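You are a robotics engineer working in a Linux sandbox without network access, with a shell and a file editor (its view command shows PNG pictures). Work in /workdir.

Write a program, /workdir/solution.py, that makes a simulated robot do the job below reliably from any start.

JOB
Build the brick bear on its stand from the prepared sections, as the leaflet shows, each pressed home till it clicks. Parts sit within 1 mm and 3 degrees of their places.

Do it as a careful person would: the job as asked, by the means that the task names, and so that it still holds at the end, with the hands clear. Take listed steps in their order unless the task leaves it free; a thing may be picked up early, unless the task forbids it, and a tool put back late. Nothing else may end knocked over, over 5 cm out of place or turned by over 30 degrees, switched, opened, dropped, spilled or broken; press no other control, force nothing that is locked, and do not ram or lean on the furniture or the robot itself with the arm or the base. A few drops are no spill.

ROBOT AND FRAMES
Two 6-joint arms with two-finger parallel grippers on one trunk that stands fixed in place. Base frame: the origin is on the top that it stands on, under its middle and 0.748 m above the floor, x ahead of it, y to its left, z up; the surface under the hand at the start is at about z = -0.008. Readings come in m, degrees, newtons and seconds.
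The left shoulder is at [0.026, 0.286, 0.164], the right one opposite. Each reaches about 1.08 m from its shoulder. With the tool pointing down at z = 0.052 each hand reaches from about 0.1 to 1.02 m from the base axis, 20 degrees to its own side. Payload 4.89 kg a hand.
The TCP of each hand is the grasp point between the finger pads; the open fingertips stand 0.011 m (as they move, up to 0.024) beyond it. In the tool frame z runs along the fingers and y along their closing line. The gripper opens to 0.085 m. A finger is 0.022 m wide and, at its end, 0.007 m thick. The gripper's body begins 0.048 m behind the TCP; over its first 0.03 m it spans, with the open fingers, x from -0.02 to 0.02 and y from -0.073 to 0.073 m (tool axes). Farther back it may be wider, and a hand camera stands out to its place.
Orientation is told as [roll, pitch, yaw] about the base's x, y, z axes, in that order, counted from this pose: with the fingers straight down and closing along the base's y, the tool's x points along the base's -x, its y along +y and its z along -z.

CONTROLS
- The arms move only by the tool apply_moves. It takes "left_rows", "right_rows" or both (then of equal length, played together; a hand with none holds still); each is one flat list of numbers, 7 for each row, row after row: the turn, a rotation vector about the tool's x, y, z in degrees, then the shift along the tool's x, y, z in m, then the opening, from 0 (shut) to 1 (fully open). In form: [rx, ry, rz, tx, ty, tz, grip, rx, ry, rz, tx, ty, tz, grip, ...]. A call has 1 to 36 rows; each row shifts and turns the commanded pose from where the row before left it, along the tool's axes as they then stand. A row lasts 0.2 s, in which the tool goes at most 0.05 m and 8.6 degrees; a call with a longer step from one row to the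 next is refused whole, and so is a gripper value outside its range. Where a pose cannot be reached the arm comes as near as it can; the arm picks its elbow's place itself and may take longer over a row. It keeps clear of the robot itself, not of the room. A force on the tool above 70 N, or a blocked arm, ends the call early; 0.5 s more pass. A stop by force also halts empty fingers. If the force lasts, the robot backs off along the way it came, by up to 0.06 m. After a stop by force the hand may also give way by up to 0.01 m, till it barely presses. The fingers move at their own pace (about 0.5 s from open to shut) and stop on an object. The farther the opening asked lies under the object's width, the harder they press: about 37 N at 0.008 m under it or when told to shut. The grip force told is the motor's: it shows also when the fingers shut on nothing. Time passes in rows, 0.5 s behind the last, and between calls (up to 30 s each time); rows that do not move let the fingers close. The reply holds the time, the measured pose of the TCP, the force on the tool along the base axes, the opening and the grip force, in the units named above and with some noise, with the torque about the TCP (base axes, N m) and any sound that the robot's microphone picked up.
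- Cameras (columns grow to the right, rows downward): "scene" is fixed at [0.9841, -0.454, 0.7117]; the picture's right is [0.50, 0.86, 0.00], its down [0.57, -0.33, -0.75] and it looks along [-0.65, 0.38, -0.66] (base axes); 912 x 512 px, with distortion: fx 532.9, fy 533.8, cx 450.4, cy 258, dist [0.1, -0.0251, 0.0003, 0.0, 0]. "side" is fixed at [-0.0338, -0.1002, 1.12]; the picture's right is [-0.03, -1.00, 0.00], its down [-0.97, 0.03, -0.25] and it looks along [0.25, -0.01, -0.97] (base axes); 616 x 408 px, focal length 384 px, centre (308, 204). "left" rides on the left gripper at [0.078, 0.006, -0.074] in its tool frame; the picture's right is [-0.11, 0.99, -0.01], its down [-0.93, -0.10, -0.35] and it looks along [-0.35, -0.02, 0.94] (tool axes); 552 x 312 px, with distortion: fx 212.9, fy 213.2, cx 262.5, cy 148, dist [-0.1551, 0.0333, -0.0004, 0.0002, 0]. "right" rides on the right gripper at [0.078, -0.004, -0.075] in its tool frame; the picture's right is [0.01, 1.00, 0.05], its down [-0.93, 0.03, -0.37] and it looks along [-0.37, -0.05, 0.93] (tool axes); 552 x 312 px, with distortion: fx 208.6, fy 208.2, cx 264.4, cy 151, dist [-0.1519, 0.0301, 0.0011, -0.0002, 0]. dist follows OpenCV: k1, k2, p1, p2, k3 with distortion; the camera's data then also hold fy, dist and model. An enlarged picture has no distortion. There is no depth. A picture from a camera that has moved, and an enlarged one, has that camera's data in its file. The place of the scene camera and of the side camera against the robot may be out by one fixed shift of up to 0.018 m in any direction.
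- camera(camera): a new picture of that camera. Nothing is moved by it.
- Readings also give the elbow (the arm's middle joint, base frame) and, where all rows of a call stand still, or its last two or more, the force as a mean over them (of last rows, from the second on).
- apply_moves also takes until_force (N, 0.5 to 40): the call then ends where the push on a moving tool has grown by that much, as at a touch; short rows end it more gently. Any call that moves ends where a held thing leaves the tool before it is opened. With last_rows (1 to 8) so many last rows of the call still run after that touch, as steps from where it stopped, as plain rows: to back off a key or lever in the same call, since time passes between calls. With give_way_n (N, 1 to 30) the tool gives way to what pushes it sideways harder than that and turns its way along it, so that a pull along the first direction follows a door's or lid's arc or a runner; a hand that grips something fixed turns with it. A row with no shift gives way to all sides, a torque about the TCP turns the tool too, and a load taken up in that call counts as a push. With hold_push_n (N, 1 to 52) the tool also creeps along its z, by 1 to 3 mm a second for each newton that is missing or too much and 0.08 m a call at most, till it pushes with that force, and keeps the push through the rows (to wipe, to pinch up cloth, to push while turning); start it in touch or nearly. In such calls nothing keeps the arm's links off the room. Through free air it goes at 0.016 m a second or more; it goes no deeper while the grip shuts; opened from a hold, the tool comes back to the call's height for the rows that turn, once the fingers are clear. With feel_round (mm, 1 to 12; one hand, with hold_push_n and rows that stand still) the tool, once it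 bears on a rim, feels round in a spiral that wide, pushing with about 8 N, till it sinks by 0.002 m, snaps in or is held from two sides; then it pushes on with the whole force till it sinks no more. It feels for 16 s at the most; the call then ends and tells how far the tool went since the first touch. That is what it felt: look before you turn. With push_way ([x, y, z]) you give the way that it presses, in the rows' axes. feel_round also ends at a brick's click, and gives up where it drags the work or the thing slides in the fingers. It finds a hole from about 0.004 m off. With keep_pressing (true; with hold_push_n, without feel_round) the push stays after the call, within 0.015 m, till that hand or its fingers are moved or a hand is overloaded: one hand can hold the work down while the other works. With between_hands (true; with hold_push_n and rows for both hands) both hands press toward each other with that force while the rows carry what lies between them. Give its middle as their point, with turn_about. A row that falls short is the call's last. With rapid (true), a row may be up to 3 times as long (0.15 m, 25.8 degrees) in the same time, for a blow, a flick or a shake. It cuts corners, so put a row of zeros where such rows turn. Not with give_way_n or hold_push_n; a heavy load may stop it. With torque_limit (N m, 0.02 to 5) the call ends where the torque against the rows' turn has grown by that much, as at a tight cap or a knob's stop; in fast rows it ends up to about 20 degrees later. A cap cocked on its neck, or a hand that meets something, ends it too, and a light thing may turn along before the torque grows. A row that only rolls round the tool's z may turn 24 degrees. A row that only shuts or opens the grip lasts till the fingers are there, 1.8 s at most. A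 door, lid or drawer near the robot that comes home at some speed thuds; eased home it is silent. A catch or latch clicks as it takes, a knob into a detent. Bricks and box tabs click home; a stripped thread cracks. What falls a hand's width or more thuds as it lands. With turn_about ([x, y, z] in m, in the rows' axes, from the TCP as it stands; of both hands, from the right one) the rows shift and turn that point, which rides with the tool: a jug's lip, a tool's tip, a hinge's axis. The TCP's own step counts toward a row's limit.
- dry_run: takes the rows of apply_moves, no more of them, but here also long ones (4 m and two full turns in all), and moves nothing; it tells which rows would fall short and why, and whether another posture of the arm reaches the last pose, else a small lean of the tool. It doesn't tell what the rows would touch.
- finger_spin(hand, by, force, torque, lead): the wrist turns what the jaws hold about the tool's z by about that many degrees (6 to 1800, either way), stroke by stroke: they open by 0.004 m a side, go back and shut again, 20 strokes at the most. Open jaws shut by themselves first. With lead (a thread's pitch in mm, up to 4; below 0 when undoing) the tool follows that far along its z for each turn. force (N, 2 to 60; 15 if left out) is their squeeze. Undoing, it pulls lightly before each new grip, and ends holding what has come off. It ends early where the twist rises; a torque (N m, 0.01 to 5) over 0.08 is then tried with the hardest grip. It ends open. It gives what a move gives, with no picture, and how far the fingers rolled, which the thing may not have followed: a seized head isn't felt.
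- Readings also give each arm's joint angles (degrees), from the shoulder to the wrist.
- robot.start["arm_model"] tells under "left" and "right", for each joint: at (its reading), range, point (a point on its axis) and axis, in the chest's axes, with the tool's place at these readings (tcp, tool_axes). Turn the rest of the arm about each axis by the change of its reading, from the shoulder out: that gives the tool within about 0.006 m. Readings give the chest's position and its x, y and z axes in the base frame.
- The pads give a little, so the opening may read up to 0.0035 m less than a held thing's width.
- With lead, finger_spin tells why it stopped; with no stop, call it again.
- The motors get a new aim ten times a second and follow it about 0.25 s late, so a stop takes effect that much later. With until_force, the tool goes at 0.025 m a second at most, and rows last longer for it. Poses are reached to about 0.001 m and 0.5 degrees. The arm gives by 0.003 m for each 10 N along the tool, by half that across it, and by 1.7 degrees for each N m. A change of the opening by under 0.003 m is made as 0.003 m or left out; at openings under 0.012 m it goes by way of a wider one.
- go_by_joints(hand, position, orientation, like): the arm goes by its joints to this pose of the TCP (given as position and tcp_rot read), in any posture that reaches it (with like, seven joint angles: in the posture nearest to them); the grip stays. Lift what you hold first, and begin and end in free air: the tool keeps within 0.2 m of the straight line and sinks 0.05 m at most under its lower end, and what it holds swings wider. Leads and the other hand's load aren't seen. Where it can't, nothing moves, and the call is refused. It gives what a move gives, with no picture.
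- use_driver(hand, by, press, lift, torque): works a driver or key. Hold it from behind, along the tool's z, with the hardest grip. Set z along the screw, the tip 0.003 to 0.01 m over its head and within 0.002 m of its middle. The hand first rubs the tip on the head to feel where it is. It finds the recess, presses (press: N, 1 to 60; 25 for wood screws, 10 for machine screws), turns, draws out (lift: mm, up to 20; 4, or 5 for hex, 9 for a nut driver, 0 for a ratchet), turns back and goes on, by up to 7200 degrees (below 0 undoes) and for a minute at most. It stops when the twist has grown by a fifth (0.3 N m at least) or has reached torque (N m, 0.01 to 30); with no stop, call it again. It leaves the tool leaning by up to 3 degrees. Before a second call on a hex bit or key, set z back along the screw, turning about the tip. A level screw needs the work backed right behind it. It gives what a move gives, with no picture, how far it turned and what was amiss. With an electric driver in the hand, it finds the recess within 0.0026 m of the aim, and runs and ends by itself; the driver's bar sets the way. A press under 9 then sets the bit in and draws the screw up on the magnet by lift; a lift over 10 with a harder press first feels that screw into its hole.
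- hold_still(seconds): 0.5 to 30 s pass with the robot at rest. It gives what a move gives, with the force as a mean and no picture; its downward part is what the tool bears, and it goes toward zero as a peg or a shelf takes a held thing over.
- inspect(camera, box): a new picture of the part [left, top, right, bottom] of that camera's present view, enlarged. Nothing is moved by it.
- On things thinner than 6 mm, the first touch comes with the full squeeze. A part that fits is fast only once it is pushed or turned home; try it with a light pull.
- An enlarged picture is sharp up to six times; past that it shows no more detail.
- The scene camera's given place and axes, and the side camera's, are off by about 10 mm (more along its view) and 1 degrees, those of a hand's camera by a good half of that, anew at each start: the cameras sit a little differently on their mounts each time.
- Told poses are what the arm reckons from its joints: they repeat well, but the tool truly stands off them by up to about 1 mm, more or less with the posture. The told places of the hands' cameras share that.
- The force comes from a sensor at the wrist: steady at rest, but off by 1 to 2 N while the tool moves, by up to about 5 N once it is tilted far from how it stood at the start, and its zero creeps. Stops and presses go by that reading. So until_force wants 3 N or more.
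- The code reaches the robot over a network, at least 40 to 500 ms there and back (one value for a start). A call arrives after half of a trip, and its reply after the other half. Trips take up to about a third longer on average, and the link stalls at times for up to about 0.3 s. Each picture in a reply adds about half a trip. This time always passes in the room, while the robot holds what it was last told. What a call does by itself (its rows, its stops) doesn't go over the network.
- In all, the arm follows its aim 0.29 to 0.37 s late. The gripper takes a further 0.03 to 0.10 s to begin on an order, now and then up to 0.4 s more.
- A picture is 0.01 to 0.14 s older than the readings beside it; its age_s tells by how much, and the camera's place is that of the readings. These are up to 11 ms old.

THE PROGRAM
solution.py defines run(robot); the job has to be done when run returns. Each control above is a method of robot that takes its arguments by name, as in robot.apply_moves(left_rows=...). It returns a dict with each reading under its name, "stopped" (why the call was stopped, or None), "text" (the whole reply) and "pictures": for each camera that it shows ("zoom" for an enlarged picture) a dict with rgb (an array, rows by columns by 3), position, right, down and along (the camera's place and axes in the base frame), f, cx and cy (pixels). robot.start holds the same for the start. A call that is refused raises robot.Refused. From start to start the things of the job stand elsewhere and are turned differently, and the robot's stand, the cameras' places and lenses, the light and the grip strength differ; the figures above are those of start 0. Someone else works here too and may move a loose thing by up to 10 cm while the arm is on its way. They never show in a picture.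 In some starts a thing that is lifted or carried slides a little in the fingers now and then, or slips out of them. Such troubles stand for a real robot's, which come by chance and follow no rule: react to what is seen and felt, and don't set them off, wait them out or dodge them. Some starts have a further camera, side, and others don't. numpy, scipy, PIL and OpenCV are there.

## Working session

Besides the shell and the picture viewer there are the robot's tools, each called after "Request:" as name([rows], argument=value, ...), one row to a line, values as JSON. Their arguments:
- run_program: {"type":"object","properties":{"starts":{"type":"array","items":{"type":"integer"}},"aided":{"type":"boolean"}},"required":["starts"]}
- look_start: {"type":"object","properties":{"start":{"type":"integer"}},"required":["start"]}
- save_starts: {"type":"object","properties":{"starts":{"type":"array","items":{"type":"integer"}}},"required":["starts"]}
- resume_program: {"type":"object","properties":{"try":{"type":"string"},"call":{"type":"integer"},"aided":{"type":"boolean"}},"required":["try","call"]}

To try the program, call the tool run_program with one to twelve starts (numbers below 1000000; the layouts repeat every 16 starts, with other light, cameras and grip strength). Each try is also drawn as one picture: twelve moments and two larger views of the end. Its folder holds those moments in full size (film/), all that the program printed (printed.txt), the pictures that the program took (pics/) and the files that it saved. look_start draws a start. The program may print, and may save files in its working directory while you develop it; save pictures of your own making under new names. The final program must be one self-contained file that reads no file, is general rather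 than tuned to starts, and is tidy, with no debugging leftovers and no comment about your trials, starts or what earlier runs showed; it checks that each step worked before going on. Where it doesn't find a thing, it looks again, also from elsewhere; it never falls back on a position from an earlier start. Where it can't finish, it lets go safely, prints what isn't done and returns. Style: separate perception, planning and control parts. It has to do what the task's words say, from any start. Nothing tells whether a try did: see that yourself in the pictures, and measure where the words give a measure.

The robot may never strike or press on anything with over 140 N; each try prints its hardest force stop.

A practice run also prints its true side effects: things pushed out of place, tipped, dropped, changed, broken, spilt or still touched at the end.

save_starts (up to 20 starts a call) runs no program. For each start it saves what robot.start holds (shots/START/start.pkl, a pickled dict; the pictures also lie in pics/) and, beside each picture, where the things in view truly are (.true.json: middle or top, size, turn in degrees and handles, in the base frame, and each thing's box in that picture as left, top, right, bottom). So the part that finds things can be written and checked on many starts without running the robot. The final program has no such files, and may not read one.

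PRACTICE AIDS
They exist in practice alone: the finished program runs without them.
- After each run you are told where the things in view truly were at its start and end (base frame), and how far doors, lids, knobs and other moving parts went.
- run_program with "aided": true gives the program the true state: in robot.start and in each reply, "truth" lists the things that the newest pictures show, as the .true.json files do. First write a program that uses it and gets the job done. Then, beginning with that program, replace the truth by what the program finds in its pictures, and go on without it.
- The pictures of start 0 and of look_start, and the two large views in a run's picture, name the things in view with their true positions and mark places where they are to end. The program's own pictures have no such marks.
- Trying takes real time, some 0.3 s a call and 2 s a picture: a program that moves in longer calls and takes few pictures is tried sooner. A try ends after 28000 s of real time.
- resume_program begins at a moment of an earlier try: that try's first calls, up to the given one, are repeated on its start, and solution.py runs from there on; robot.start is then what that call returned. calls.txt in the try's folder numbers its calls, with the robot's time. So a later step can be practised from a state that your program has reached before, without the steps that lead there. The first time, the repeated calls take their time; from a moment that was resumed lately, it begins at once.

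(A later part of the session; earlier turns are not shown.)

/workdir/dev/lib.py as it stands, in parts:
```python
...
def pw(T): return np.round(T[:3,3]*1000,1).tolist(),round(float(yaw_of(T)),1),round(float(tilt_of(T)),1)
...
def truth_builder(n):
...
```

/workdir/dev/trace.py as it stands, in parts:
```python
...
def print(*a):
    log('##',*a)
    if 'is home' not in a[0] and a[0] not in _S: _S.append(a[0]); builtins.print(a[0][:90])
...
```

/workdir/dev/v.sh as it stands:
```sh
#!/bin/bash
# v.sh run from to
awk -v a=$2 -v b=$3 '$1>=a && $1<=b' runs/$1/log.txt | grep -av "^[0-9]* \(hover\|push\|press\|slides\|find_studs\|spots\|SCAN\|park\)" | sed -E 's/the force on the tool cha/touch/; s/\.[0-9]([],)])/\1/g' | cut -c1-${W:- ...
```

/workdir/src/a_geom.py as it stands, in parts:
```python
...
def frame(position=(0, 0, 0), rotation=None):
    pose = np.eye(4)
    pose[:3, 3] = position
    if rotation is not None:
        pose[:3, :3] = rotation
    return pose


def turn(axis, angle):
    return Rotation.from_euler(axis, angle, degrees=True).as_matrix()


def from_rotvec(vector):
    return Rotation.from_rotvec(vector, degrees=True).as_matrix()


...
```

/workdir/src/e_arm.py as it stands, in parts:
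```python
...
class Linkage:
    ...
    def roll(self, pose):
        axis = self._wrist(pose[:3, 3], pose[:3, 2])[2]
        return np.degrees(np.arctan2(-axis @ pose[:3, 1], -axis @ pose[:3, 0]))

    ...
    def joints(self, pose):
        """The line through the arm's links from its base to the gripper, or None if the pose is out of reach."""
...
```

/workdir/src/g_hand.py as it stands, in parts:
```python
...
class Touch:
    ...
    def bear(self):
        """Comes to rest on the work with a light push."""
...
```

```bash
cd /workdir && cat src/e_arm.py src/g_hand.py
```

```text
# ======================================================================================
# Planning: the arm's build and its ways
# ======================================================================================

FULL_OPENING = 85 * MM
FINGER_WIDTH = 22 * MM
ROLL_LIMIT = 168.0
LINK_RADII = (0.08, 0.06, 0.07, 0.05, 0.06, 0.06, 0.05)
POST = np.array([[(-58, -58, 0), (58, 58, 70)], [(-170, -45, 0), (58, 45, 130)], [(-40, -35, 0), (25, 35, 1100)]]) * MM


def tool_down(position, facing):
    """The tool pointing down, with its camera on the side that faces the given way."""
    return frame(position, turn("z", facing) @ np.diag([1.0, -1.0, -1.0]))


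def tip_reach(opening):
    """How far the fingertips stand beyond the TCP: they swing forward as they close."""
    link = 59 * MM
    return 24 * MM - link + np.sqrt(link ** 2 - (opening / 2 - 5.5 * MM) ** 2)


def finger_boxes(opening):
    tip, half, x = tip_reach(opening), opening / 2, FINGER_WIDTH / 2
    one = np.array([[(-x, half, tip - 38 * MM), (x, half + 7.5 * MM, tip)],
                    [(-x, half, tip - 38 * MM), (x, half + 14 * MM, tip - 14 * MM)],
                    [(-x - 3 * MM, half + 3 * MM, -60 * MM), (x + 3 * MM, half + 30 * MM, tip - 34 * MM)]])
    return np.vstack([one, np.sort(one * (1, -1, 1), axis=1)])


@lru_cache(maxsize=64)
def hand_points(opening):
    """Points on the fingers, the gripper's body and the camera, in the tool's axes."""
    body = np.array([[(-20, -70, -95), (20, 70, -48)], [(-40, -45, -150), (40, 45, -78)],
                     [(-62, -22, -125), (-40, 22, -78)], [(58, -26, -125), (106, 26, -68)]]) * MM
    return np.vstack([box_surfaces(finger_boxes(opening), 11 * MM), box_surfaces(body, 20 * MM)])


class Linkage:
    """The kinematics of one arm in its elbow-up posture, from the arm model."""

    def __init__(self, start, side):
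        model, chest = start["arm_model"][side], np.array(start["chest position"])
        points, across = np.array(model["point"]) + chest, np.array(model["axis"][1])
        self.base = points[0]
        self.offsets = (points - self.base) @ across
        flat = points - np.outer(self.offsets, across)
        self.upper, self.fore = np.linalg.norm(flat[3] - flat[1]), np.linalg.norm(flat[4] - flat[3])
        self.knuckle = abs((points[6] - points[5]) @ model["axis"][5])
        self.tool = abs((np.array(model["tcp"]) + chest - points[5]) @ model["axis"][6])
        self.outward = np.sign(self.base[1])

    def _wrist(self, position, pointing):
        """The wrist's centre, the level axis across the arm and the axis of the last but one joint."""
        centre = position - self.tool * pointing
        x, y = (centre - self.base)[:2]
        heading = np.arctan2(y, x) - np.arcsin(np.clip(self.offsets[6] / np.hypot(x, y), -1, 1))
        across = np.array([-np.sin(heading), np.cos(heading), 0])
        return centre, across, unit(np.cross(pointing, across))

    def roll(self, pose):
        axis = self._wrist(pose[:3, 3], pose[:3, 2])[2]
        return np.degrees(np.arctan2(-axis @ pose[:3, 1], -axis @ pose[:3, 0]))

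    def pose(self, position, roll, pointing=DOWN):
        x = from_rotvec(-roll * pointing) @ -self._wrist(np.asarray(position), pointing)[2]
        return frame(position, np.column_stack([x, np.cross(pointing, x), pointing]))

    def joints(self, pose):
        """The line through the arm's links from its base to the gripper, or None if the pose is out of reach."""
        centre, across, axis = self._wrist(pose[:3, 3], pose[:3, 2])
        wrist = centre - self.knuckle * axis - self.offsets[5] * across
        span = np.linalg.norm(wrist - self.base)
        if not 0.15 < span < 0.985 * (self.upper + self.fore) or abs(self.roll(pose)) > ROLL_LIMIT + 1:
            return None
        rise = np.degrees(np.arccos((self.upper ** 2 + span ** 2 - self.fore ** 2) / (2 * self.upper * span)))
        elbow = self.base + self.upper * from_rotvec(-rise * across) @ unit(wrist - self.base)
        flat = np.repeat([self.base, elbow, wrist], 2, axis=0)
        return np.vstack([flat + np.outer(self.offsets[[0, 1, 1, 4, 4, 5]], across), centre,
                          pose[:3, 3] - 0.14 * pose[:3, 2]])

    def balls(self, pose):
        """Centres and radii of balls that hold the arm's links, or None if the pose is out of reach."""
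        joints = self.joints(pose)
        if joints is None:
            return None
        return np.vstack([np.column_stack([np.linspace(a, b, 9), np.full(9, radius)])
                          for a, b, radius in zip(joints, joints[1:], LINK_RADII)])

    def polar(self, position):
        x, y = (position - self.base)[:2]
        return np.array([np.hypot(x, y), np.degrees(np.arctan2(y, x)), position[2]])

    def stretch(self, position):
        """How far a place lies from the middle of the arm's range."""
        return abs(self.polar(position)[0] - 0.64 * (self.upper + self.fore))

    def strain(self, pose):
        return self.stretch(pose[:3, 3]) + 0.0002 * abs(self.roll(pose)) + 0.01 * (180 - tilt_of(pose))

    def cuts_base(self, a, b):
        """Whether the straight line between two poses leads close by the arm's own base."""
        radii = [self.polar(point)[0] for point in np.linspace(a[:3, 3], b[:3, 3], 12)]
        return min(radii) < min(radii[0], radii[-1], 0.35) - 0.005

    def around_base(self, radius, bearing, height):
        return np.append(self.base[:2] + radius * turn("z", bearing)[:2, 0], height)

    def between(self, a, b, share, swing=False):
        """A pose on the way from a to b, straight or swung round the base, that keeps the wrist in range."""
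        def mix(first, second):
            return first + share * (second - first)

        position = (self.around_base(*mix(self.polar(a[:3, 3]), self.polar(b[:3, 3]))) if swing
                    else mix(a[:3, 3], b[:3, 3]))
        return self.pose(position, mix(self.roll(a), self.roll(b)), unit(mix(a[:3, 2], b[:3, 2])))

    def way(self, a, b, pace=0.04, angle=7.5, swing=False):
        """Poses from a to b that lie no more than a pace and an angle apart."""
        coarse = [self.between(a, b, share, swing) for share in np.linspace(0, 1, 7)]
        length, sweep = 6 * np.max([gap(p, q) for p, q in zip(coarse, coarse[1:])], axis=0)
        count = int(max(length / pace, sweep / angle)) + 1
        return [self.between(a, b, k / count, swing) for k in range(1, count + 1)]



# ======================================================================================
# Control: one hand
# ======================================================================================

MAX_ROWS = 36
STIFFNESS = 2.8 / MM


class Setback(Exception):
    """A step did not go as planned; it may be tried again."""


class Microphone:
    """Counts the joints that have clicked shut since the last finished step, less those that have popped open."""
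    clicks, pops = 0, 0

    def listen(self, reading):
        heard = reading.get("heard") or ""
        self.clicks += heard.count("click") - heard.count("pop")
        self.pops += heard.count("pop")


def zoom_box(lens, camera, points, margin):
    """The part of a camera's picture that holds the points with a margin round them."""
    seen = transform(inverse(camera), points)
    pixels, border = lens.project(seen), margin * lens.focal[0] / max(seen[:, 2].mean(), 0.05)
    low, high = pixels.min(axis=0) - border, pixels.max(axis=0) + border
    half = lens.size / 2 * np.clip(((high - low) / lens.size).max(), 1 / 6, 0.98)
    middle = np.clip((low + high) / 2, half + 0.01, lens.size - half - 0.01)
    return [float(value) for value in (*(middle - half), *(middle + half))]


class FixedCamera:
    def __init__(self, robot, name):
        self.robot, self.name, self.mount = robot, name, Mount()
        self.first = View(robot.start["pictures"][name], self.mount)

    def look(self, points=None, margin=8 * MM):
        if points is None:
            return View(self.robot.camera(camera=self.name)["pictures"][self.name], self.mount)
        box = zoom_box(self.first.lens, self.first.pose, points, margin)
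        return View(self.robot.inspect(camera=self.name, box=box)["pictures"]["zoom"], self.mount)


class Hand:
    """An arm with its gripper and camera. The load's pose is kept in the tool's axes."""

    def __init__(self, robot, side, scene, microphone):
        self.robot, self.side, self.reading, self.microphone = robot, side, robot.start, microphone
        self.linkage, self.mount = Linkage(robot.start, side), Mount()
        self.plan = Planner(self, scene)
        self.aim, self.opening, self.load, self.taken_at = self.pose, FULL_OPENING, None, None
        self.trail, self.parked, self.level = [], False, None
        picture = robot.start["pictures"][side]
        self.lens, self.bracket = Lens(picture), inverse(self.pose) @ told_pose(picture)

    @property
    def pose(self):
        rotation = turn("xyz", self.reading[self.side + "_tcp_rot"]) @ np.diag([-1.0, 1.0, -1.0])
        return frame(self.reading[self.side + "_position"], rotation)

    @property
    def width(self):
        return self.reading[self.side + "_gripper_width"]

    @property
    def force(self):
        return np.array(self.reading.get(self.side + "_mean force", self.reading[self.side + "_ft_force"]))

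    def rows(self, poses):
        rows = []
        for before, after in zip([self.aim] + poses, poses):
            change = inverse(before) @ after
            rows += [*to_rotvec(change[:3, :3]), *change[:3, 3], np.clip(self.opening / FULL_OPENING, 0, 1)]
        return {self.side + "_rows": [float(value) for value in rows]}

    def reaches(self, route, then):
        stride = len(route) // (MAX_ROWS - len(then)) + 1
        try:
            reply = self.robot.dry_run(**self.rows(route[::-stride][::-1] + then))
        except self.robot.Refused:
            return False
        return "every row is in reach" in reply["text"]

    def send(self, poses, **options):
        """Plays one call, and tells why it stopped early."""
        self.reading = self.robot.apply_moves(**self.rows(poses), **options)
        self.microphone.listen(self.reading)
        self.aim, self.parked = self.pose if self.reading["stopped"] else poses[-1], False
        return self.reading["stopped"]

    def follow(self, poses, rest=3):
        """Goes through free air, comes to rest, and draws the aim toward where the tool truly is."""
        self.trail, poses = [self.aim] + poses, poses + poses[-1:] * rest
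        for first in range(0, len(poses), MAX_ROWS):
            if stopped := self.send(poses[first:first + MAX_ROWS]):
                raise Setback(f"the {self.side} arm was stopped: {stopped}")
        distance, angle = gap(self.aim, self.pose)
        share = 1.0 if distance > 1.3 * MM or angle > 0.7 else 0.25
        miss = inverse(self.aim) @ self.pose
        self.aim = self.aim @ frame(share * miss[:3, 3], from_rotvec(share * to_rotvec(miss[:3, :3])))
        if distance > 0.015 or angle > 5:
            raise Setback(f"the {self.side} arm fell short")

    def move(self, pose, pace=0.04, rest=2):
        self.follow(self.linkage.way(self.aim, pose, pace), rest)

    def feel_to(self, pose, pace, force):
        """Goes toward a pose and tells whether something was touched on the way."""
        poses = self.linkage.way(self.aim, pose, pace) + [pose]
        return any(self.send(poses[first:first + MAX_ROWS], until_force=force)
                   for first in range(0, len(poses), MAX_ROWS))

    def set_opening(self, opening):
        self.opening = min(opening, FULL_OPENING)
        self.send([self.aim] * 3)

    def release(self):
        self.set_opening(self.width + 8 * MM)
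        self.load = None

    def look(self, points=None, margin=8 * MM):
        """The camera's whole view, or an enlarged one that holds the points."""
        if points is None:
            picture = self.robot.camera(camera=self.side)["pictures"][self.side]
        else:
            box = zoom_box(self.lens, self.pose @ self.bracket @ self.mount.error, points, margin)
            picture = self.robot.inspect(camera=self.side, box=box)["pictures"]["zoom"]
        tool = told_pose(picture) @ inverse(self.bracket)
        screens = [(grown(finger_boxes(self.width), 0.5 * MM if self.mount.gauged else 6 * MM), tool)]
        if self.load:
            screens.append((grown(self.load.shape.boxes, 1.5 * MM), tool @ self.load.pose))
        return View(picture, self.mount, screens, tool)

    def check_load(self):
        """Looks how the load sits in the fingers now, and tells whether it has stayed where it was."""
        load, self.load = self.load, None
        view = self.look(transform(self.pose, load.corners), 6 * MM)
        self.load = Thing(load.shape, fit_in_hand(view, load.shape, load.pose))
        distance, angle = gap(load.pose, self.load.pose)
        return distance < 1.8 * MM and angle < 2.5


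class Touch:
    """Works a hand down toward a target pose in small steps, by the force at its wrist."""

    def __init__(self, hand, target):
        self.hand, self.target, self.zero = hand, target, np.zeros(3)

    @property
    def offset(self):
        return self.hand.pose[:3, 3] - self.target[:3, 3]

    @property
    def force(self):
        return self.hand.force - self.zero

    @property
    def give(self):
        """The level shift that takes most of the sideways force off the tool."""
        return 0.7 * self.force * (1, 1, 0) / STIFFNESS * (np.linalg.norm(self.force) > 1.5)

    @property
    def clicked(self):
        return self.hand.microphone.clicks > 0

    def go(self, aim):
        if stopped := self.hand.send([aim] * 4):
            raise Setback(f"the {self.hand.side} arm was stopped: {stopped}")

    def hover(self, pose):
        """Goes to a pose just above the work, takes out the arm's miss and zeroes the force."""
        hand = self.hand
        self.go(hand.aim)
        self.zero = hand.force
        hand.move(pose, 0.01)
        miss = to_rotvec(pose[:3, :3] @ hand.pose[:3, :3].T)
        self.go(frame(hand.aim[:3, 3] + pose[:3, 3] - hand.pose[:3, 3], from_rotvec(miss / 2) @ hand.aim[:3, :3]))
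        self.go(hand.aim)
        if self.force[2] > 2.5:
            raise Setback("something was felt too early")
        self.zero = hand.force

    def push(self, depth):
        """One step down, giving way to what pushes sideways."""
        self.go(shifted(self.hand.aim, self.give + depth * DOWN))

    def bear(self):
        """Comes to rest on the work with a light push."""
        if self.force[2] > 4.4:
            self.push(-MM)
        while self.force[2] < 1.7:
            if self.offset[2] < -5 * MM or self.hand.pose[2, 3] - self.hand.aim[2, 3] > 8 * MM:
                raise Setback("nothing was felt under the hand")
            self.push(2 * MM if 5 * MM < self.offset[2] < 16 * MM else MM)

    def press(self, enough):
        """Presses up to a force that is asked for anew at each step, and eases off again."""
        start, top = self.hand.aim, self.offset[2]
        for _ in range(16):
            lack = enough() - self.force[2]
            if lack < 0:
                break
            self.push(2 * MM if lack > 3 else MM)
        self.go(raised(start, self.offset[2] - top))

    def back_off(self, height):
        """Rises to a height above the target without dragging on what stands beside the load."""
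        self.push(0)
        for _ in range(int((height - self.offset[2]) / (2 * MM)) + 2):
            self.push(-2 * MM)

    def slides(self, axes, telling_axes):
        """Drags the load to and fro along the axes, farther each time, and yields whether it was held back."""
        along, centres = axes.T @ axes, []
        direction = unit(along @ -self.offset)
        for slide in range(24):
            aim = self.hand.aim[:3, 3]
            centres.append(aim - self.offset + self.force / STIFFNESS)
            radius = (1.0 + 0.1 * self.force[2] + 0.08 * slide / len(axes)) * MM
            way = along @ (np.mean(centres, axis=0) + radius * direction - aim)
            count = int(np.linalg.norm(way) / MM) + 1
            for _ in range(count):
                self.go(shifted(self.hand.aim, way / count + self.give - along @ self.give))
                held = np.linalg.norm(telling_axes @ self.force) > 0.6 * self.force[2] + 0.5 or self.force[2] < 0.6
                if held:
                    break
            self.bear()
            yield held
            direction = turn("z", 137 if len(axes) > 1 else 180) @ direction

    def find_gap(self, axes):
        """Slides the load off what it has come down on, and tells whether it then went down beside it."""
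        return self.offset[2] < 4.5 * MM or any(self.offset[2] < 4.5 * MM for _ in self.slides(axes, axes))

    def find_studs(self, strength, axes, telling_axes):
        """Slides the load under a light push, and tries by pressing whether it sinks onto its studs.

        A load that is held back and yet stays up may have caught only some of them, so it is twisted a little.
        """
        level, twists = self.offset[2], itertools.cycle(np.diff([0, 0, 0.6, -0.6, 0, 1.2, -1.2, 0]))
        for tries, held in enumerate(itertools.chain([False], self.slides(axes, telling_axes))):
            hard, top = strength * min(1 + 0.08 * tries, 1.5), self.offset[2]
            self.press(lambda: 0 if self.clicked or self.offset[2] < top - 1.4 * MM
                       else hard if held or self.offset[2] < level - 0.25 * MM else 7.5)
            if self.clicked or self.offset[2] < min(level - 0.9 * MM, top - 0.6 * MM, 1.1 * MM):
                return True
            if held:
                self.go(turned(self.hand.aim, next(twists)))
        return False
```

```bash
cd /workdir && cat src/h_look.py src/i_build.py
```

```text
# ======================================================================================
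# Control: moving about and looking
# ======================================================================================

# Where the left hand looks over the table from, as x, y and the side its camera is on; the right mirrors them.
STATIONS = [(0.42, 0.15, 180), (0.22, -0.1, 0)]
MORE_STATIONS = [(0.42, -0.12, 180), (0.3, -0.05, 90), (0.33, 0.1, -90), (0.42, 0.2, 30), (0.48, 0.4, 180)]
# The views that gauge a hand's camera: the wrist's roll, the height, and how far the hand stands to one side.
GAUGE_VIEWS = [(0, 0.22, 0.11), (0, 0.2, -0.11), (-120, 0.11, 0), (0, 0.08, 0), (120, 0.11, 0)]
SURVEY_HEIGHT, PARK_HEIGHT = 0.34, 0.55


class Crew:
    """The two hands, of which one works at a time, and what they have seen."""

    def __init__(self, robot):
        self.scene, self.microphone, self.done = Scene(), Microphone(), 0
        self.hands = [Hand(robot, side, self.scene, self.microphone) for side in ("left", "right")]
        self.fixed = [FixedCamera(robot, name) for name in ("side", "scene") if name in robot.start["pictures"]]

    def go(self, hand, pose):
        route = hand.plan.route(pose)
        if not route:
            raise Setback(f"the {hand.side} arm has no free way")
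        hand.follow(route)

    def rise(self, hand):
        """Goes straight up until the hand has room to open wide."""
        height = next((height for height in np.arange(0, 0.2, 0.02)
                       if hand.plan.clear([raised(hand.aim, height - 0.01)], 10 * MM, FULL_OPENING)
                       and hand.plan.clear([raised(hand.aim, height - 0.01)], 10 * MM)), HOVER)
        hand.move(raised(hand.aim, height), 0.015, rest=0)
        if not hand.load:
            hand.opening = FULL_OPENING

    def park(self, hand):
        if not hand.parked:
            linkage = hand.linkage
            position = linkage.around_base(0.3, 135 * linkage.outward, PARK_HEIGHT)
            pose = linkage.pose(position, np.clip(linkage.roll(hand.aim), -150, 150))
            if hand.trail and not hand.plan.route(pose) and hand.plan.clear(hand.trail, 2 * MM):
                hand.follow(linkage.way(hand.aim, hand.trail[-1]) + hand.trail[::-1])
            self.go(hand, pose)
            hand.parked = True

    def use(self, hand):
        for other in self.hands:
            if other is not hand:
                self.park(other)
        if hand and hand.level is not None:
            self.scene.relevel(hand.level)

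    def busy_first(self):
        return sorted(self.hands, key=lambda hand: hand.parked)

    def at_stations(self, stations):
        for hand in self.busy_first():
            self.use(hand)
            side = hand.linkage.outward
            for x, y, facing in stations:
                if route := hand.plan.route(tool_down((x, side * y, SURVEY_HEIGHT), side * facing)):
                    hand.follow(route)
                    yield hand

    def around(self, point):
        hand = self.busy_first()[0]
        roll = hand.linkage.roll(hand.aim)
        for change in (0, 120, 240):
            if route := hand.plan.viewpoint(point, 0.28, roll + change + np.array([0, 30, -30])):
                hand.follow(route)
                yield hand

    def everywhere(self):
        yield from self.at_stations(STATIONS)
        yield from self.at_stations(MORE_STATIONS)
        self.use(None)
        yield from self.fixed

    def missing(self):
        """The shapes of which fewer are known than are still needed."""
        wanted = [step.shape for step in STEPS[self.done:]]
        have = [thing.shape for thing in self.scene.parts + [hand.load for hand in self.hands] if thing]
        return [shape for shape in dict.fromkeys(wanted) if have.count(shape) < wanted.count(shape)]

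    def scan(self, camera, doubted=()):
        """Has a closer look at everything in a camera's view that the scene does not explain."""
        scene, view, tried = self.scene, camera.look(), []
        if not scene.leaflet and view.pose[0, 2] > 0.2 and (ends := find_leaflet_foot(view, scene.level)) is not None:
            scene.note_leaflet(view, ends)
        view.screens += scene.solids(without=[scene.bear, *scene.parts])
        shapes = [bear_after(self.done), *dict.fromkeys(step.shape for step in STEPS[self.done:])]
        for _ in range(24):
            fallen = [shape for shape in self.missing() if shape in scene.upset]
            known = scene.things(without=[scene.leaflet, *doubted])
            spots = [spot for shape in fallen for spot in likely_spots(view, scene.upset[shape], shape, known)]
            spots += strange_spots(view, scene.level, scene.solids(8 * MM, doubted))
            spots = [spot for spot in spots if all(np.linalg.norm(spot - other) > 0.02 for other in tried)]
            if not spots:
                break
            tried.append(spots[0])
            if body := recognise(camera.look(spots[:1], 0.09), spots[0], shapes, fallen, known):
                if body.shape in scene.upset:
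                    body.pose = right_way_up(body, body.pose)
                scene.note(body)

    def search(self, cameras, found, **options):
        for camera in cameras:
            self.scan(camera, **options)
            if found():
                return True
        return False

    def survey(self):
        def complete():
            return scene.bear and scene.leaflet and not self.missing()

        scene = self.scene
        for hand in self.hands:
            if not hand.parked:
                hand.move(at_height(hand.aim, max(hand.aim[2, 3], SURVEY_HEIGHT + 0.02)))
        if not complete() and not self.search(self.everywhere(), complete) and not scene.bear:
            raise Setback("the stand was not found")

    def find_bear(self, cameras):
        old = self.scene.bear
        if not self.search(cameras, lambda: self.scene.bear is not old, doubted=[old]):
            raise Setback("the stand was not found again")

    def look_for(self, lost):
        """Looks round for a part that is no longer where it was."""
        self.scene.doubt(lost)
        self.search(self.around(self.scene.upset[lost.shape]), lambda: lost.shape not in self.missing())

    def find_part(self, shape):
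        near = self.scene.upset.setdefault(shape, np.append(WORK_AREA.mean(axis=0), self.scene.level))
        cameras = itertools.chain(self.around(near), self.everywhere())
        if not self.search(cameras, lambda: shape not in self.missing()):
            raise Setback(f"a loose {shape.name} was not found")

    def examine(self, hand, thing):
        """Looks closely at a thing that is meant to be in the hand's view, and fits it there."""
        scene = self.scene
        view = hand.look(thing.corners, 18 * MM if hand.mount.gauged else 30 * MM)
        view.screens += scene.solids(without=[thing])
        spot, fallen = view.onto_level(view.project(thing.middle), scene.level), scene.upset.keys() & [thing.shape]
        body = (recognise(view, spot, [thing.shape], fallen, scene.things([thing, scene.leaflet]), [thing.pose])
                or confirm(view, spot, thing))
        if body and fallen:
            body.pose = right_way_up(body, thing.pose)
        return body

    def touch_table(self, hand):
        for spot in self.scene.free_spots()[:40:2]:
            over = hand.linkage.pose(spot + (0, 0, tip_reach(0) + 0.02), 0)
            if hand.linkage.stretch(spot) < 0.2 and hand.plan.clear([over], 0.025, 0) and hand.plan.route(over):
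                hand.opening = 0
                self.go(hand, raised(over, 0.04))
                if not hand.feel_to(over, 5 * MM, 6) and hand.feel_to(raised(over, -0.04), 1.2 * MM, 4):
                    hand.level = hand.pose[2, 3] - tip_reach(0)
                hand.move(raised(over, 0.05), 0.02)
                hand.opening = FULL_OPENING
                if hand.level is not None:
                    return
        raise Setback(f"the {hand.side} hand did not find the table")

    def gauge(self, hand):
        """Finds the table's level by touch, and the camera's mount from several views of one thing."""
        scene = self.scene
        self.use(hand)
        if hand.level is None:
            self.touch_table(hand)
        scene.relevel(hand.level)
        scene.regauge()
        things = sorted([scene.bear, *scene.parts],
                        key=lambda thing: hand.linkage.stretch(thing.middle) - 6 * thing.shape.high[0])
        for thing in things[:4]:
            sightings = []
            for roll, height, aside in GAUGE_VIEWS:
                rolls = roll + np.array([0, 30, -30])
                if route := hand.plan.viewpoint(thing.middle, scene.level + height, rolls, aside):
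                    hand.follow(route)
                    if body := self.examine(hand, thing):
                        sightings.append(body)
                        thing = scene.note(body)
            if len(sightings) > 3 and (body := gauge_mount(hand.mount, sightings, scene.level)):
                scene.regauge()
                scene.note(body)
                return
        raise Setback(f"the {hand.side} camera could not be gauged")


# ======================================================================================
# Control: building
# ======================================================================================

ATTEMPTS = 12


class Builder:
    def __init__(self, robot):
        self.robot, self.crew = robot, Crew(robot)
        self.scene, self.loosened = self.crew.scene, []

    def seating_hands(self):
        """The hands that have the stand well within their range, the one at work first."""
        stretch = {hand: hand.linkage.stretch(self.scene.bear.middle) for hand in self.crew.busy_first()}
        return [hand for hand in stretch if stretch[hand] <= max(min(stretch.values()), 0.18)]

    def seaters(self, step):
        """Brings in each hand that can seat a section, with its grasps; one at full stretch only if no other can."""
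        handy, found = self.seating_hands(), False
        for hand in dict.fromkeys(handy + self.crew.hands):
            if hand in handy or not found:
                self.crew.use(hand)
                if grasps := hand.plan.seat_grasps(step):
                    found = True
                    yield hand, grasps

    def look_at_face(self, hand, head):
        """Tells the front of the upright head from its back, by a look at whichever of them can be seen."""
        for askew, back, side in itertools.product((0, 25, -25), (0.04, 0.0), (90, -90)):
            pose = tool_down(head.middle + (0, 0, 0.11), yaw_of(head.pose) + side + askew) @ frame((back, 0, 0))
            if hand.plan.sees(pose, head) and (route := hand.plan.route(pose)):
                hand.follow(route)
                body = self.locate(hand, head)
                facing = head_by_its_eyes(body.views[0], body.pose)
                head.pose = body.pose if facing is None else facing
                standing = head.stands_at(self.scene.level)
                if facing is not None or not standing:
                    return standing
        return False

    def locate(self, hand, part):
        """Measures a part that should be in the hand's view, and looks round for it if it is gone."""
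        if body := self.crew.examine(hand, part):
            return body
        self.scene.parts.remove(part)
        self.crew.look_for(part)
        raise Setback(f"the {part.shape.name} is not where it was")

    def aim_at(self, hand, part, planned, grasps):
        """Measures a part from above, and gives the grasp and the tool's pose that come nearest to the planned one."""
        self.crew.go(hand, raised(planned, HOVER))
        before, part.pose = part.pose, self.locate(hand, part).pose
        if part.shape is HEAD and tilt_of(before) < 2 and gap(turned(part.pose, 180), before)[1] < 30:
            part.pose = turned(part.pose, 180)
        options = [(grasp, pose @ grasp.tool) for grasp in grasps or moving_grasps(part) for pose in part.like_poses()]
        for grasp, tool in sorted(options, key=lambda option: np.dot(gap(option[1], planned), (1, MM))):
            distance, angle = gap(tool, planned)
            if distance < 0.015 and angle < 12 and (opening := hand.plan.opening_for(tool, grasp.width)):
                hand.opening = opening
                return grasp, tool
        raise Setback(f"the {part.shape.name} lies otherwise than was planned for")

    def pick_up(self, hand, part, planned, grasps=None):
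        """Takes a part by one of the given grasps, or by any that will move it."""
        crew, shape = self.crew, part.shape
        grasp, tool = self.aim_at(hand, part, planned, grasps)
        hand.move(raised(tool, HOVER - 0.015))
        if hand.feel_to(tool, 5 * MM, 8):
            self.scene.doubt(part)
            crew.rise(hand)
            crew.search(crew.around(part.middle), lambda: True)
            raise Setback(f"the fingers met something on their way to the {shape.name}")
        hand.send([tool] * 2)
        miss, opening = inverse(hand.pose) @ tool, hand.opening
        hand.set_opening(0)
        if abs(hand.width - grasp.width) > 3 * MM:
            self.scene.doubt(part)
            hand.set_opening(opening)
            raise Setback(f"the fingers did not close well on the {shape.name}")
        self.scene.parts.remove(part)
        centred = frame(miss[:3, 3] * (1, 0, 1), turn("y", to_rotvec(miss[:3, :3])[1]))
        hand.load, hand.taken_at = Thing(shape, centred @ inverse(grasp.tool)), tool
        hand.move(raised(tool, HOVER), 0.015, rest=0)

    def put_down(self, hand):
        """Sets the load on a free spot, or else back where it was. An early touch may be one on an unseen thing."""
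        shape, avoid = hand.load.shape, [hand.aim[:3, 3]]
        for last_try in (False, False, True):
            hand.check_load()
            tool = hand.plan.put_down(avoid)
            tool = hand.taken_at if tool is None else tool
            self.crew.go(hand, raised(tool, HOVER))
            if not hand.feel_to(raised(tool, 12 * MM), 5 * MM, 6):
                hand.feel_to(raised(tool, -4 * MM), 1 * MM, 4)
                break
            if last_try or hand.width < 3 * MM:
                break
            hand.move(raised(tool, HOVER), 0.015)
            avoid.append(tool[:3, 3])
        if hand.width < 3 * MM:
            raise Setback(f"the {shape.name} slipped out of the fingers")
        self.scene.parts.append(Thing(shape, shape.settled(hand.pose @ hand.load.pose, self.scene.level)))
        hand.release()
        self.crew.rise(hand)

    def ferry(self, parts):
        """Takes one of the parts with either hand and sets it on a roomy spot that both can reach."""
        pairs = sorted(itertools.product(self.crew.hands, parts),
                       key=lambda pair: pair[0].linkage.stretch(pair[1].middle) + 0.1 * pair[0].parked)
        for leeway, (hand, part) in itertools.product((1.2, np.inf), pairs):
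            self.crew.use(hand)
            grasps = sorted(moving_grasps(part), key=lambda grasp: grasp.cost)
            if choice := hand.plan.pick([part], [grasp for grasp in grasps if grasp.cost < grasps[0].cost + leeway]):
                self.pick_up(hand, *choice)
                self.put_down(hand)
                return True
        return False

    def will_be_awkward(self, part):
        """Whether no seating hand will get at a part once the bear has grown up to its step."""
        index = max(index for index, step in enumerate(STEPS) if step.shape is part.shape)
        plans = [Planner(hand, self.scene.before_step(index)) for hand in self.seating_hands()]
        return not any(plan.pick([part], plan.seat_grasps(STEPS[index])) for plan in plans)

    def bring_awkward_parts(self, judged):
        """Moves the parts that would later be hard to get at, while the bear is not yet in the way."""
        self.crew.use(None)
        awkward = [part for part in self.scene.parts if part not in judged and self.will_be_awkward(part)]
        judged.update(part for part in self.scene.parts if part not in awkward)
        for part in awkward:
            self.ferry([part])

    def take(self, step, parts):
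        """Takes one of the upright parts as it has to be held for a step, and gives the hand, or None."""
        for hand, grasps in self.seaters(step):
            ready = [part for part in parts if part.shape is not HEAD or self.look_at_face(hand, part)]
            if choice := hand.plan.pick(ready, grasps):
                self.pick_up(hand, *choice, grasps)
                return hand
        return None

    def fetch(self, step):
        """The hand that holds the step's section, ready to seat it. What has fallen is first stood up again."""
        crew, scene = self.crew, self.scene
        if step.shape in crew.missing():
            crew.find_part(step.shape)
        for _ in range(5):
            parts = scene.loose(step.shape)
            fallen = [part for part in parts if not part.stands_at(scene.level)]
            if not fallen and (hand := self.take(step, parts)):
                return hand
            parts = fallen or parts
            neighbours = [other for other in scene.parts if other not in parts
                          and any(np.linalg.norm(other.middle - part.middle) < 0.1 for part in parts)]
            if not (self.ferry(parts) or self.ferry(neighbours)):
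                scene.parts.remove(parts[0])
                crew.look_for(parts[0])
                break
        raise Setback(f"no hand can take the {step.shape.name} to its seat")

    def sight_seat(self, hand, step):
        """Carries the load to above the bear and measures both; gives the pose where the load belongs."""
        top = Assembly([(shape, place) for shape, place in self.scene.bear.shape.members
                        if place[2, 3] + shape.high[2] > step.place[2, 3] - 0.015])
        for needed in (0.62, 0.55, 0.48):
            bear = self.scene.bear
            self.crew.go(hand, hand.plan.seat_poses(step, hand.load.pose)[0])
            if not hand.check_load():
                raise Setback(f"the {step.shape.name} slid in the fingers")
            view = hand.look(transform(bear.pose, top.corners))
            spread = [2 * MM, 2 * MM, 0.5 * MM, 0.1, 0.1, 2]
            body = fit_edges([Body(top, bear.pose, spread, [view], pivot=step.place[:3, 3])], 4 * MM)
            if body.support > needed:
                bear.pose = frame((*body.pose[:2, 3], self.scene.level), turn("z", yaw_of(body.pose)))
                return body.pose @ step.place
            self.crew.find_bear(self.crew.around(bear.middle))
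        raise Setback("the seat could not be made out")

    def insert(self, hand, step, goal):
        """Lowers the load onto its seat and tells whether it found the studs."""
        shape, to_tool = step.shape, inverse(hand.load.pose)
        above = raised(goal, self.scene.bear.shape.high[2] - step.place[2, 3] + 0.02)
        outward = frame((MM * (shape is ARM), 0, 0))
        entry = 3.5 * MM + EAR.high[2] * (shape is HAT)
        hand.move(above @ outward @ outward @ to_tool, 0.02)
        if hand.feel_to(raised(goal, entry + 4 * MM) @ outward @ outward @ to_tool, 4 * MM, 5):
            raise Setback(f"the {shape.name} met something above its seat")
        if not hand.check_load():
            raise Setback(f"the {shape.name} slid in the fingers")
        touch = Touch(hand, goal @ to_tool)
        touch.hover(raised(goal, entry) @ outward @ to_tool)
        touch.bear()
        sideways, forward, both = goal[:3, :1].T, goal[:3, 1:2].T, goal[:3, :2].T
        if touch.find_gap(sideways) and touch.find_studs(17 if shape in (HIP, CHEST, SCARF, HEAD) else 9,
                                                         forward if shape is HAT else both,
                                                         forward if shape in (ARM, HAT) else both):
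            return True
        touch.back_off(entry)
        hand.move(at_height(hand.aim, (above @ to_tool)[2, 3]), 5 * MM)
        return False

    def tamp(self, hand, step):
        """Presses a section home from above with shut fingers, and tells whether it then lies as low as it should."""
        tool = hand.plan.tamp_pose(step, yaw_of(hand.aim))
        hand.move(at_height(hand.aim, max(tool[2, 3] + 5 * MM, hand.aim[2, 3])), 0.012, rest=0)
        hand.move(at_height(tool, hand.aim[2, 3]), rest=1)
        hand.set_opening(0)
        if hand.width > 3 * MM:
            hand.release()
            self.crew.rise(hand)
            return False
        touch, home = Touch(hand, tool), False
        firm, most = (15, 26) if step.shape in (ARM, EAR) else (24, 40)
        with suppress(Setback):
            touch.hover(raised(tool, 4 * MM))
            touch.bear()
            touch.press(lambda: firm if touch.clicked and not self.crew.microphone.pops else most)
            home = -2.5 * MM < touch.offset[2] < (1.2 * MM if touch.clicked else 0.7 * MM)
        self.crew.rise(hand)
        return home

    def view_section(self, hand, step):
        """The fit of a section near its place on the bear and how far it is off that place, or None."""
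        bear, roll = self.scene.bear, hand.linkage.roll(hand.aim)
        part = Thing(step.shape, bear.pose @ step.place)
        under = Assembly([(shape, place) for shape, place in bear.shape.members if place is not step.place
                          and -0.015 < place[2, 3] + shape.high[2] - step.place[2, 3] < 0.03])
        others = [(shape.boxes, bear.pose @ place) for shape, place in bear.shape.members if place is not step.place]
        for change in (0, 90, -90):
            rolls = roll + change + np.array([0, 180, 30, -30])
            if route := hand.plan.viewpoint(part.middle, bear.corners[:, 2].max() + 0.04, rolls):
                hand.follow(route)
                view = hand.look(part.corners, 20 * MM)
                fingers = view.screens
                view.screens = fingers + others + [(grown(step.shape.boxes, MM), part.pose)]
                seat = fit_edges([Body(under, bear.pose, [MM, MM, 0.3 * MM, 0.1, 0.1, 0.5], [view])], 2 * MM)
                view.screens = fingers + others
                body = fit_edges([Body(step.shape, part.pose, [2 * MM] * 3 + [1, 1, 3], [view])], 3 * MM)
                if body.support > 0.55:
                    return body, gap(seat.pose @ step.place, body.pose)
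        return None

    def press_home(self, hand, step):
        """Lets go of a section that sits on its studs, presses it home and makes sure that it is."""
        scene, done = self.scene, self.crew.done
        hand.release()
        scene.bear.shape = bear_after(done + 1)
        if self.tamp(hand, step):
            return
        seen = self.view_section(hand, step)
        if seen and self.crew.microphone.clicks > 0 and seen[1][0] < 1.5 * MM and seen[1][1] < 3:
            return
        scene.bear.shape = bear_after(done)
        scene.doubt(Thing(step.shape, scene.bear.pose @ step.place))
        if seen:
            scene.parts.append(Thing(step.shape, seen[0].pose))
        raise Setback(f"the {step.name} did not go home")

    def press_again(self, step):
        """Presses once more on a section that its neighbour may have loosened, with the fingers clear of that one."""
        hand = self.crew.busy_first()[0]
        for facing in yaw_of(self.scene.bear.pose) + np.array([90, -90, 0, 180]):
            tool = hand.plan.tamp_pose(step, facing)
            if route := hand.plan.route(raised(tool, 0.02), [tool]):
                hand.follow(route)
                if self.tamp(hand, step):
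                    self.loosened.remove(step)
                    return

    def build(self, step):
        self.scene.bear.shape = bear_after(self.crew.done)
        hand = self.fetch(step)
        try:
            if not any(self.insert(hand, step, self.sight_seat(hand, step)) for _ in range(2)):
                raise Setback(f"the {step.name} did not find its studs")
        except Setback:
            if self.crew.microphone.clicks <= 0:
                raise
        self.press_home(hand, step)
        self.crew.done += 1
        self.crew.microphone.clicks = 0

    def let_go(self):
        """Gets the hands clear of the work, and stands what they hold on the table."""
        for hand in self.crew.hands:
            if hand.parked:
                continue
            self.crew.rise(hand)
            if hand.load:
                part = Thing(hand.load.shape, hand.aim @ hand.load.pose)
                self.scene.doubt(part)
                if hand.width > 3 * MM:
                    self.put_down(hand)
                else:
                    hand.load, hand.opening = None, FULL_OPENING
                    self.crew.look_for(part)

    def persist(self, action, *arguments):
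        """Does an action, and begins it anew with empty hands after a setback."""
        for attempt in range(ATTEMPTS):
            try:
                if attempt:
                    self.let_go()
                return action(*arguments)
            except (Setback, self.robot.Refused) as setback:
                print(f"Setback: {setback}.")
        raise Setback("there were too many setbacks in a row")

    def work(self):
        crew = self.crew
        self.persist(crew.survey)
        for hand in crew.busy_first():
            self.persist(crew.gauge, hand)
        with suppress(Setback):
            self.persist(self.bring_awkward_parts, set())
        for step in STEPS:
            pops = crew.microphone.pops
            self.persist(self.build, step)
            print(f"The {step.name} is home.")
            if step.shape is HAT and crew.microphone.pops > pops:
                self.loosened = [step for step in STEPS if step.shape is EAR]
        for step in list(self.loosened):
            self.persist(self.press_again, step)

    def withdraw(self):
        self.let_go()
        self.crew.use(None)


def run(robot):
    builder = Builder(robot)
    for stage in (builder.work, lambda: builder.persist(builder.withdraw)):
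        try:
            stage()
        except Setback as setback:
            print(f"Giving up: {setback}.")
    missing = [step.name for step in builder.loosened + STEPS[builder.crew.done:]]
    print(f"Not done: {', '.join(missing)}." if missing else "The bear is built.")
```

```bash
cd /workdir && ls runs/034_start6 runs/034_start6/pics runs/034_start6/film; cat runs/034_start6/printed.txt | head -30; cat dev/lib.py; cat dev/drops.py
```

```text
runs/034_start6:
calls.txt
film
film.png
pics
printed.txt
solution.py

runs/034_start6/film:
00_0s.png
01_43s.png
02_75s.png
03_120s.png
04_159s.png
05_228s.png
06_287s.png
07_394s.png
08_495s.png
09_678s.png
10_795s.png
11_854s.png

runs/034_start6/pics:
581_scene.json
581_scene.png
left_joint angles [61.5, 46.8, 0.0, 102.9, 184.8, 135.9, -133.2]
left_elbow [0.202, 0.144, 0.455]
left_position [0.4227, -0.1636, 0.0354]
left_tcp_rot [1.5, 55.3, -178.7]
right_joint angles [-161.0, -20.6, 0.0, 74.7, 54.3, 90.0, 52.7]
stopped stopped in row 17 (left hand): the arm was blocked (forearm on something outside); the commanded pose is now the measured one
import glob,pickle,sys,time,os
import numpy as np
from PIL import Image
np.set_printoptions(precision=2,suppress=True,linewidth=200)
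for _f in sorted(glob.glob('/workdir/src/*.py')):
    exec(compile(open(_f).read(),_f,'exec'),globals())
SHAPES = [STAND, BOOT, LEG, HIP, CHEST, SCARF, ARM, HEAD, EAR, HAT]
BY={s.name:s for s in SHAPES}
def tshape(t):
    n=t['name'].replace('brick bear ','').replace('weighted ',''); return BY.get(n)
def tpose(t,flip=0):
    s=tshape(t); R=turn('z',t['yaw']+flip); p=np.array(t['centre'])-R@s.middle; p[2]=t['foot_top_z'][0]
    return frame(p,R)
def tposes(TT):
    out=[];na=0
    for t in TT:
        s=tshape(t)
        if s is None: continue
        out.append((s,tpose(t,180 if (s is ARM and na==0) else 0),t)); na+=s is ARM
    return out
def overlay(view,bodies,k=1):
    im=cv2.resize((view.rgb*255).astype(np.uint8),None,fx=k,fy=k,interpolation=cv2.INTER_CUBIC)
    for b in bodies:
        m=EdgeMatches(b,view,b.visible_edges(view),0.5*MM); a=m.agreement()
        for p,w in zip(view.project(transform(b.pose,m.points)),a):
            q=((p+.5)*k-.5)*16
            cv2.circle(im,(int(q[0]),int(q[1])),18,(0,255,255) if w>.35 else (255,0,255),-1,cv2.LINE_AA,4)
    return im
def sheet(ims,cols,out):
    h=max(i.shape[0] for i in ims);w=max(i.shape[1] for i in ims)
    M=np.zeros((h*((len(ims)+cols-1)//cols),w*cols,3),np.uint8)
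    for i,im in enumerate(ims): M[(i//cols)*h:(i//cols)*h+im.shape[0],(i%cols)*w:(i%cols)*w+im.shape[1]]=im
    Image.fromarray(M).save(out)
def pv(T): return np.concatenate([T[:3,3]*1000,to_rotvec(T[:3,:3])])
def load_rec(d):
    R=pickle.load(open(f'/workdir/runs/{d}/rec.pkl','rb'))
    return R
def rview(r):
    pic=dict(r['picture']); pic['rgb']=cv2.imdecode(pic['rgb'],1)
    m=Mount(); m.error,m.gauged=r['error'],r['gauged']
    return View(pic,m,r['screens'],r.get('tool'))
def rshapes(r): return [bear_after(r['done']) if n=='bear' else BY[n] for n in r['shapes']]
def pw(T): return np.round(T[:3,3]*1000,1).tolist(),round(float(yaw_of(T)),1),round(float(tilt_of(T)),1)
def rshow(r):
    v=rview(r); b=[]
    if r['kind']=='id' and r['result']:
        n,pose=r['result'][:2]; b=[Body(bear_after(r['done']) if n=='bear' else BY[n],pose,ON_TABLE,[v])]
    if r['kind']=='hand': b=[Body(BY[r['shape']],v.tool@r['result'],ON_TABLE,[v])]
    return overlay(v,b)
class FakeRobot:
    class Refused(Exception): pass
    def __init__(s,n): s.start=pickle.load(open(f'/workdir/shots/{n%16}/start.pkl','rb'))
    def dry_run(s,**k): return dict(text='every row is in reach')
def load_snap(d,pat='*',i=-1):
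    f=sorted(glob.glob(f'/workdir/runs/{d}/snap_{pat}.pkl'),key=lambda f:int(f.split('_')[-1][:-4]))[i]; S=pickle.load(open(f,'rb'))
    b=Builder(FakeRobot(int(d.split('start')[1]))); sc=b.scene; sc.level=S['level']; b.crew.done=S['done']
    sc.parts=[Thing(BY[n],p) for n,p in S['parts']]; sc.bear=Thing(bear_after(S['done']),S['bear'])
    if S['leaflet']: sc.leaflet=Thing(Leaflet(S['leaflet'][0][0,1,0]*2),S['leaflet'][1])
    for h,x in zip(b.crew.hands,S['hands']):
        for k in('aim','opening','parked','level'): setattr(h,k,x[k])
        h.mount.error,h.mount.gauged=x['error'],True
    return b
def why(h,pose,opening=FULL_OPENING,without=()):
    L=h.linkage.balls(pose)
    if L is None: return 'reach/roll %.0f'%h.linkage.roll(pose)
    P=transform(pose,hand_points(opening))@np.eye(3,4); out=[]
    for t in h.plan.scene.things():
        if t in without: continue
        for nm,B in(('link',L),('hand',P)):
            d=box_distance(transform(inverse(t.pose),B[:,:3])[:,None],t.shape.boxes[:,0],t.shape.boxes[:,1]).min(axis=1)-B[:,3]
            if d.min()<0.008: out.append((getattr(t.shape,'name',type(t.shape).__name__),nm,int(d.argmin()//9) if nm=='link' else np.round(hand_points(opening)[d.argmin()]*1000).tolist(),round(float(d.min()*1000))))
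    return out
def truth_builder(n):
    import json
    T={}
    for f in glob.glob(f'/workdir/shots/{n}/pics/*.true.json'):
        J=json.load(open(f)); J=J if isinstance(J,list) else J.get('things',J)
        for t in J: T[(t['name'],tuple(t['centre']))]=t
    b=Builder(FakeRobot(n)); sc=b.scene
    for s,p,t in tposes(list(T.values())):
        if s is STAND: sc.bear=Thing(bear_after(0),p); sc.level=p[2,3]
        else: sc.parts.append(Thing(s,p))
    t=[t for t in T.values() if 'leaflet' in t['name']][0]; w,d,h=t['size']
    sc.leaflet=Thing(Leaflet(w),frame((*t['centre'][:2],t['foot_top_z'][0]),turn('z',t['yaw']+90))@frame((-d/2,0,0)))
    for h in b.crew.hands: h.aim=h.linkage.pose(h.linkage.around_base(0.3,135*h.linkage.outward,PARK_HEIGHT),0); h.parked=True
    return b
def pview(d,n,error):
    import json
    J=json.load(open(f'/workdir/runs/{d}/pics/{n}_zoom.json')); J['rgb']=np.array(Image.open(f'/workdir/runs/{d}/pics/{n}_zoom.png').convert('RGB'))
    m=Mount(); m.error,m.gauged=error,True
    return View(J,m)

# ---- development: lets parts fall on purpose, to practise the recovery
_RNG=[None]; _DROPPED=set()
_go0=Crew.go
def _dropgo(c,hand,pose):
    if _RNG[0] is None: _RNG[0]=np.random.default_rng(int(abs(hand.robot.start['left_position'][0])*1e4)+SEED)
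    rng=_RNG[0]
    if hand.load and sys._getframe(1).f_code.co_name=='sight_seat' and c.done not in _DROPPED:
        _DROPPED.add(c.done)
        route=hand.plan.route(pose)
        if route and rng.random()<P_DROP:
            k=min(int(rng.integers(2,22)),len(route),30)
            route=route+route[-1:]*5
            rows=hand.rows(route[:k+4]); v=list(rows.values())[0]
            for i in range(k,k+4): v[7*i+6]=min((hand.width+6*MM)/FULL_OPENING,1)
            hand.reading=hand.robot.apply_moves(**rows); hand.aim=hand.pose if hand.reading['stopped'] else route[k+3]
            log('DROP',hand.load.shape.name,pw(route[k])[0],hand.reading.get('heard'))
            hand.set_opening(0)
            raise Setback('dropped on purpose')
    _go0(c,hand,pose)
Crew.go=_dropgo
SEED,P_DROP=0,0.6
```

View /workdir/runs/034_start6/pics/581_scene.png

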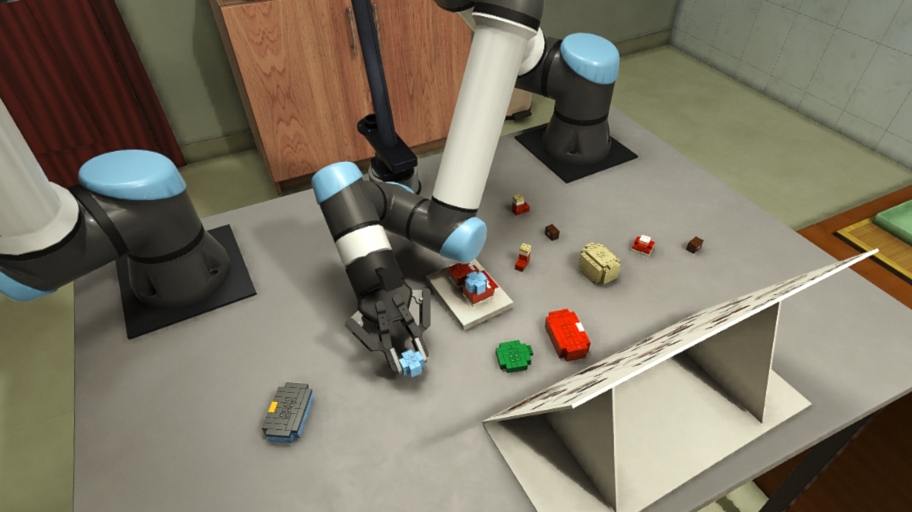

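```bash
cd /workdir && cat > /tmp/b.py <<'E'
exec(open('/workdir/dev/lib.py').read())
b=truth_builder(6); h=b.crew.hands[0]
rot=turn('xyz',[1.5,55.3,-178.7])@np.diag([-1.,1,-1]); P=frame([0.4227,-0.1636,0.0354],rot)
print(h.linkage.joints(P)*1000, h.linkage.roll(P))
st=h.robot.start; m=st['arm_model']['left']; print({k:v for k,v in m.items()})
q=[61.5,46.8,0,102.9,184.8,135.9,-133.2]
pts=np.array(m['point'])+st['chest position']; ax=np.array(m['axis'],float); tcp=np.array(m['tcp'])+st['chest position']
pts=np.vstack([pts,tcp])
for i in range(7):
    R=from_rotvec((q[i]-m['at'][i])*ax[i])
    pts[i+1:]=(pts[i+1:]-pts[i])@R.T+pts[i]; ax[i+1:]=ax[i+1:]@R.T
print(pts*1000); print(ax)
print(pw(b.scene.bear.pose))
E
python3 /tmp/b.py; grep -n "blocked" runs/032_start6/log.txt | cut -c1-200; W=130 dev/v.sh 032_start6 835 860
```

```text
[[  60.    419.9   164.2 ]
 [ -61.27  353.98  164.2 ]
 [  86.92   81.35  454.62]
 [ 202.06  143.94  454.62]
 [ 296.19  -29.22  115.74]
 [ 184.59  -89.89  115.74]
 [ 223.67 -161.78  173.15]
 [ 307.59 -162.55  115.07]] -133.2700808659347
{'at': [1.14, 4.14, 0.0, 94.31, 98.43, 90.01, 1.14], 'range': [[-170.0, 170.0], [-95.0, 112.0], [0.0, 0.0], [2.0, 164.0], [-66.0, 273.0], [-170.0, 170.0], [-175.0, 175.0]], 'point': [[0.06, 0.42, 0.0], [0.0573, 0.282, 0.0], [0.0573, 0.282, 0.0], [0.0905, 0.4124, 0.4239], [0.4782, 0.4047, 0.3663], [0.4757, 0.2777, 0.3663], [0.5756, 0.2757, 0.2663]], 'axis': [[0.0, 0.0, -1.0], [0.0199, 0.9998, 0.0], [0.0, 0.0, 0.0], [0.0199, 0.9998, 0.0], [-0.0199, -0.9998, 0.0], [0.9998, -0.0199, -0.0004], [0.0004, -0.0002, 1.0]], 'slides': [False, False, False, False, False, False, False], 'tcp': [0.5756, 0.2758, 0.1242], 'tool_axes': [[-1.0, 0.0, 0.0004], [0.0, 1.0, 0.0002], [-0.0004, 0.0002, -1.0]]}
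[[  60.    419.9   164.2 ]
 [ -61.28  354.    164.2 ]
 [ -61.28  354.    164.2 ]
 [ 201.68  144.3   455.2 ]
 [ 296.07  -29.52  116.72]
 [ 184.45  -90.15  116.74]
 [ 305.64 -162.94  117.28]
 [ 422.41 -164.29   36.33]]
[[ 0.    0.   -1.  ]
 [ 0.88  0.48  0.  ]
 [ 0.    0.    0.  ]
 [ 0.88  0.48  0.  ]
 [-0.88 -0.48 -0.  ]
 [ 0.39 -0.72  0.57]
 [-0.82  0.01  0.57]]
([335.0, -11.0, -5.0], -178.0, 0.0)
264:853 ! left row 17 the arm was blocked (fore pop [ 0. 0.3 -1.8] [422.7, -163.6, 35.5]
840 inhand 56 [ 0.02 -0.06 0.01 -0.01 0.21 0.15]
840 putplan (([422, -160, 17], 0), 55, 0)
853 ! left row 17 the arm was blocked (fore pop [ 0. 0.3 -1] [422, -163, 35]
856 PUT left ([440, -163, -5], 90, 0)
856 PICK left leg ([440, -163, -5], 90, 0) roll -44 lean 0 2
```

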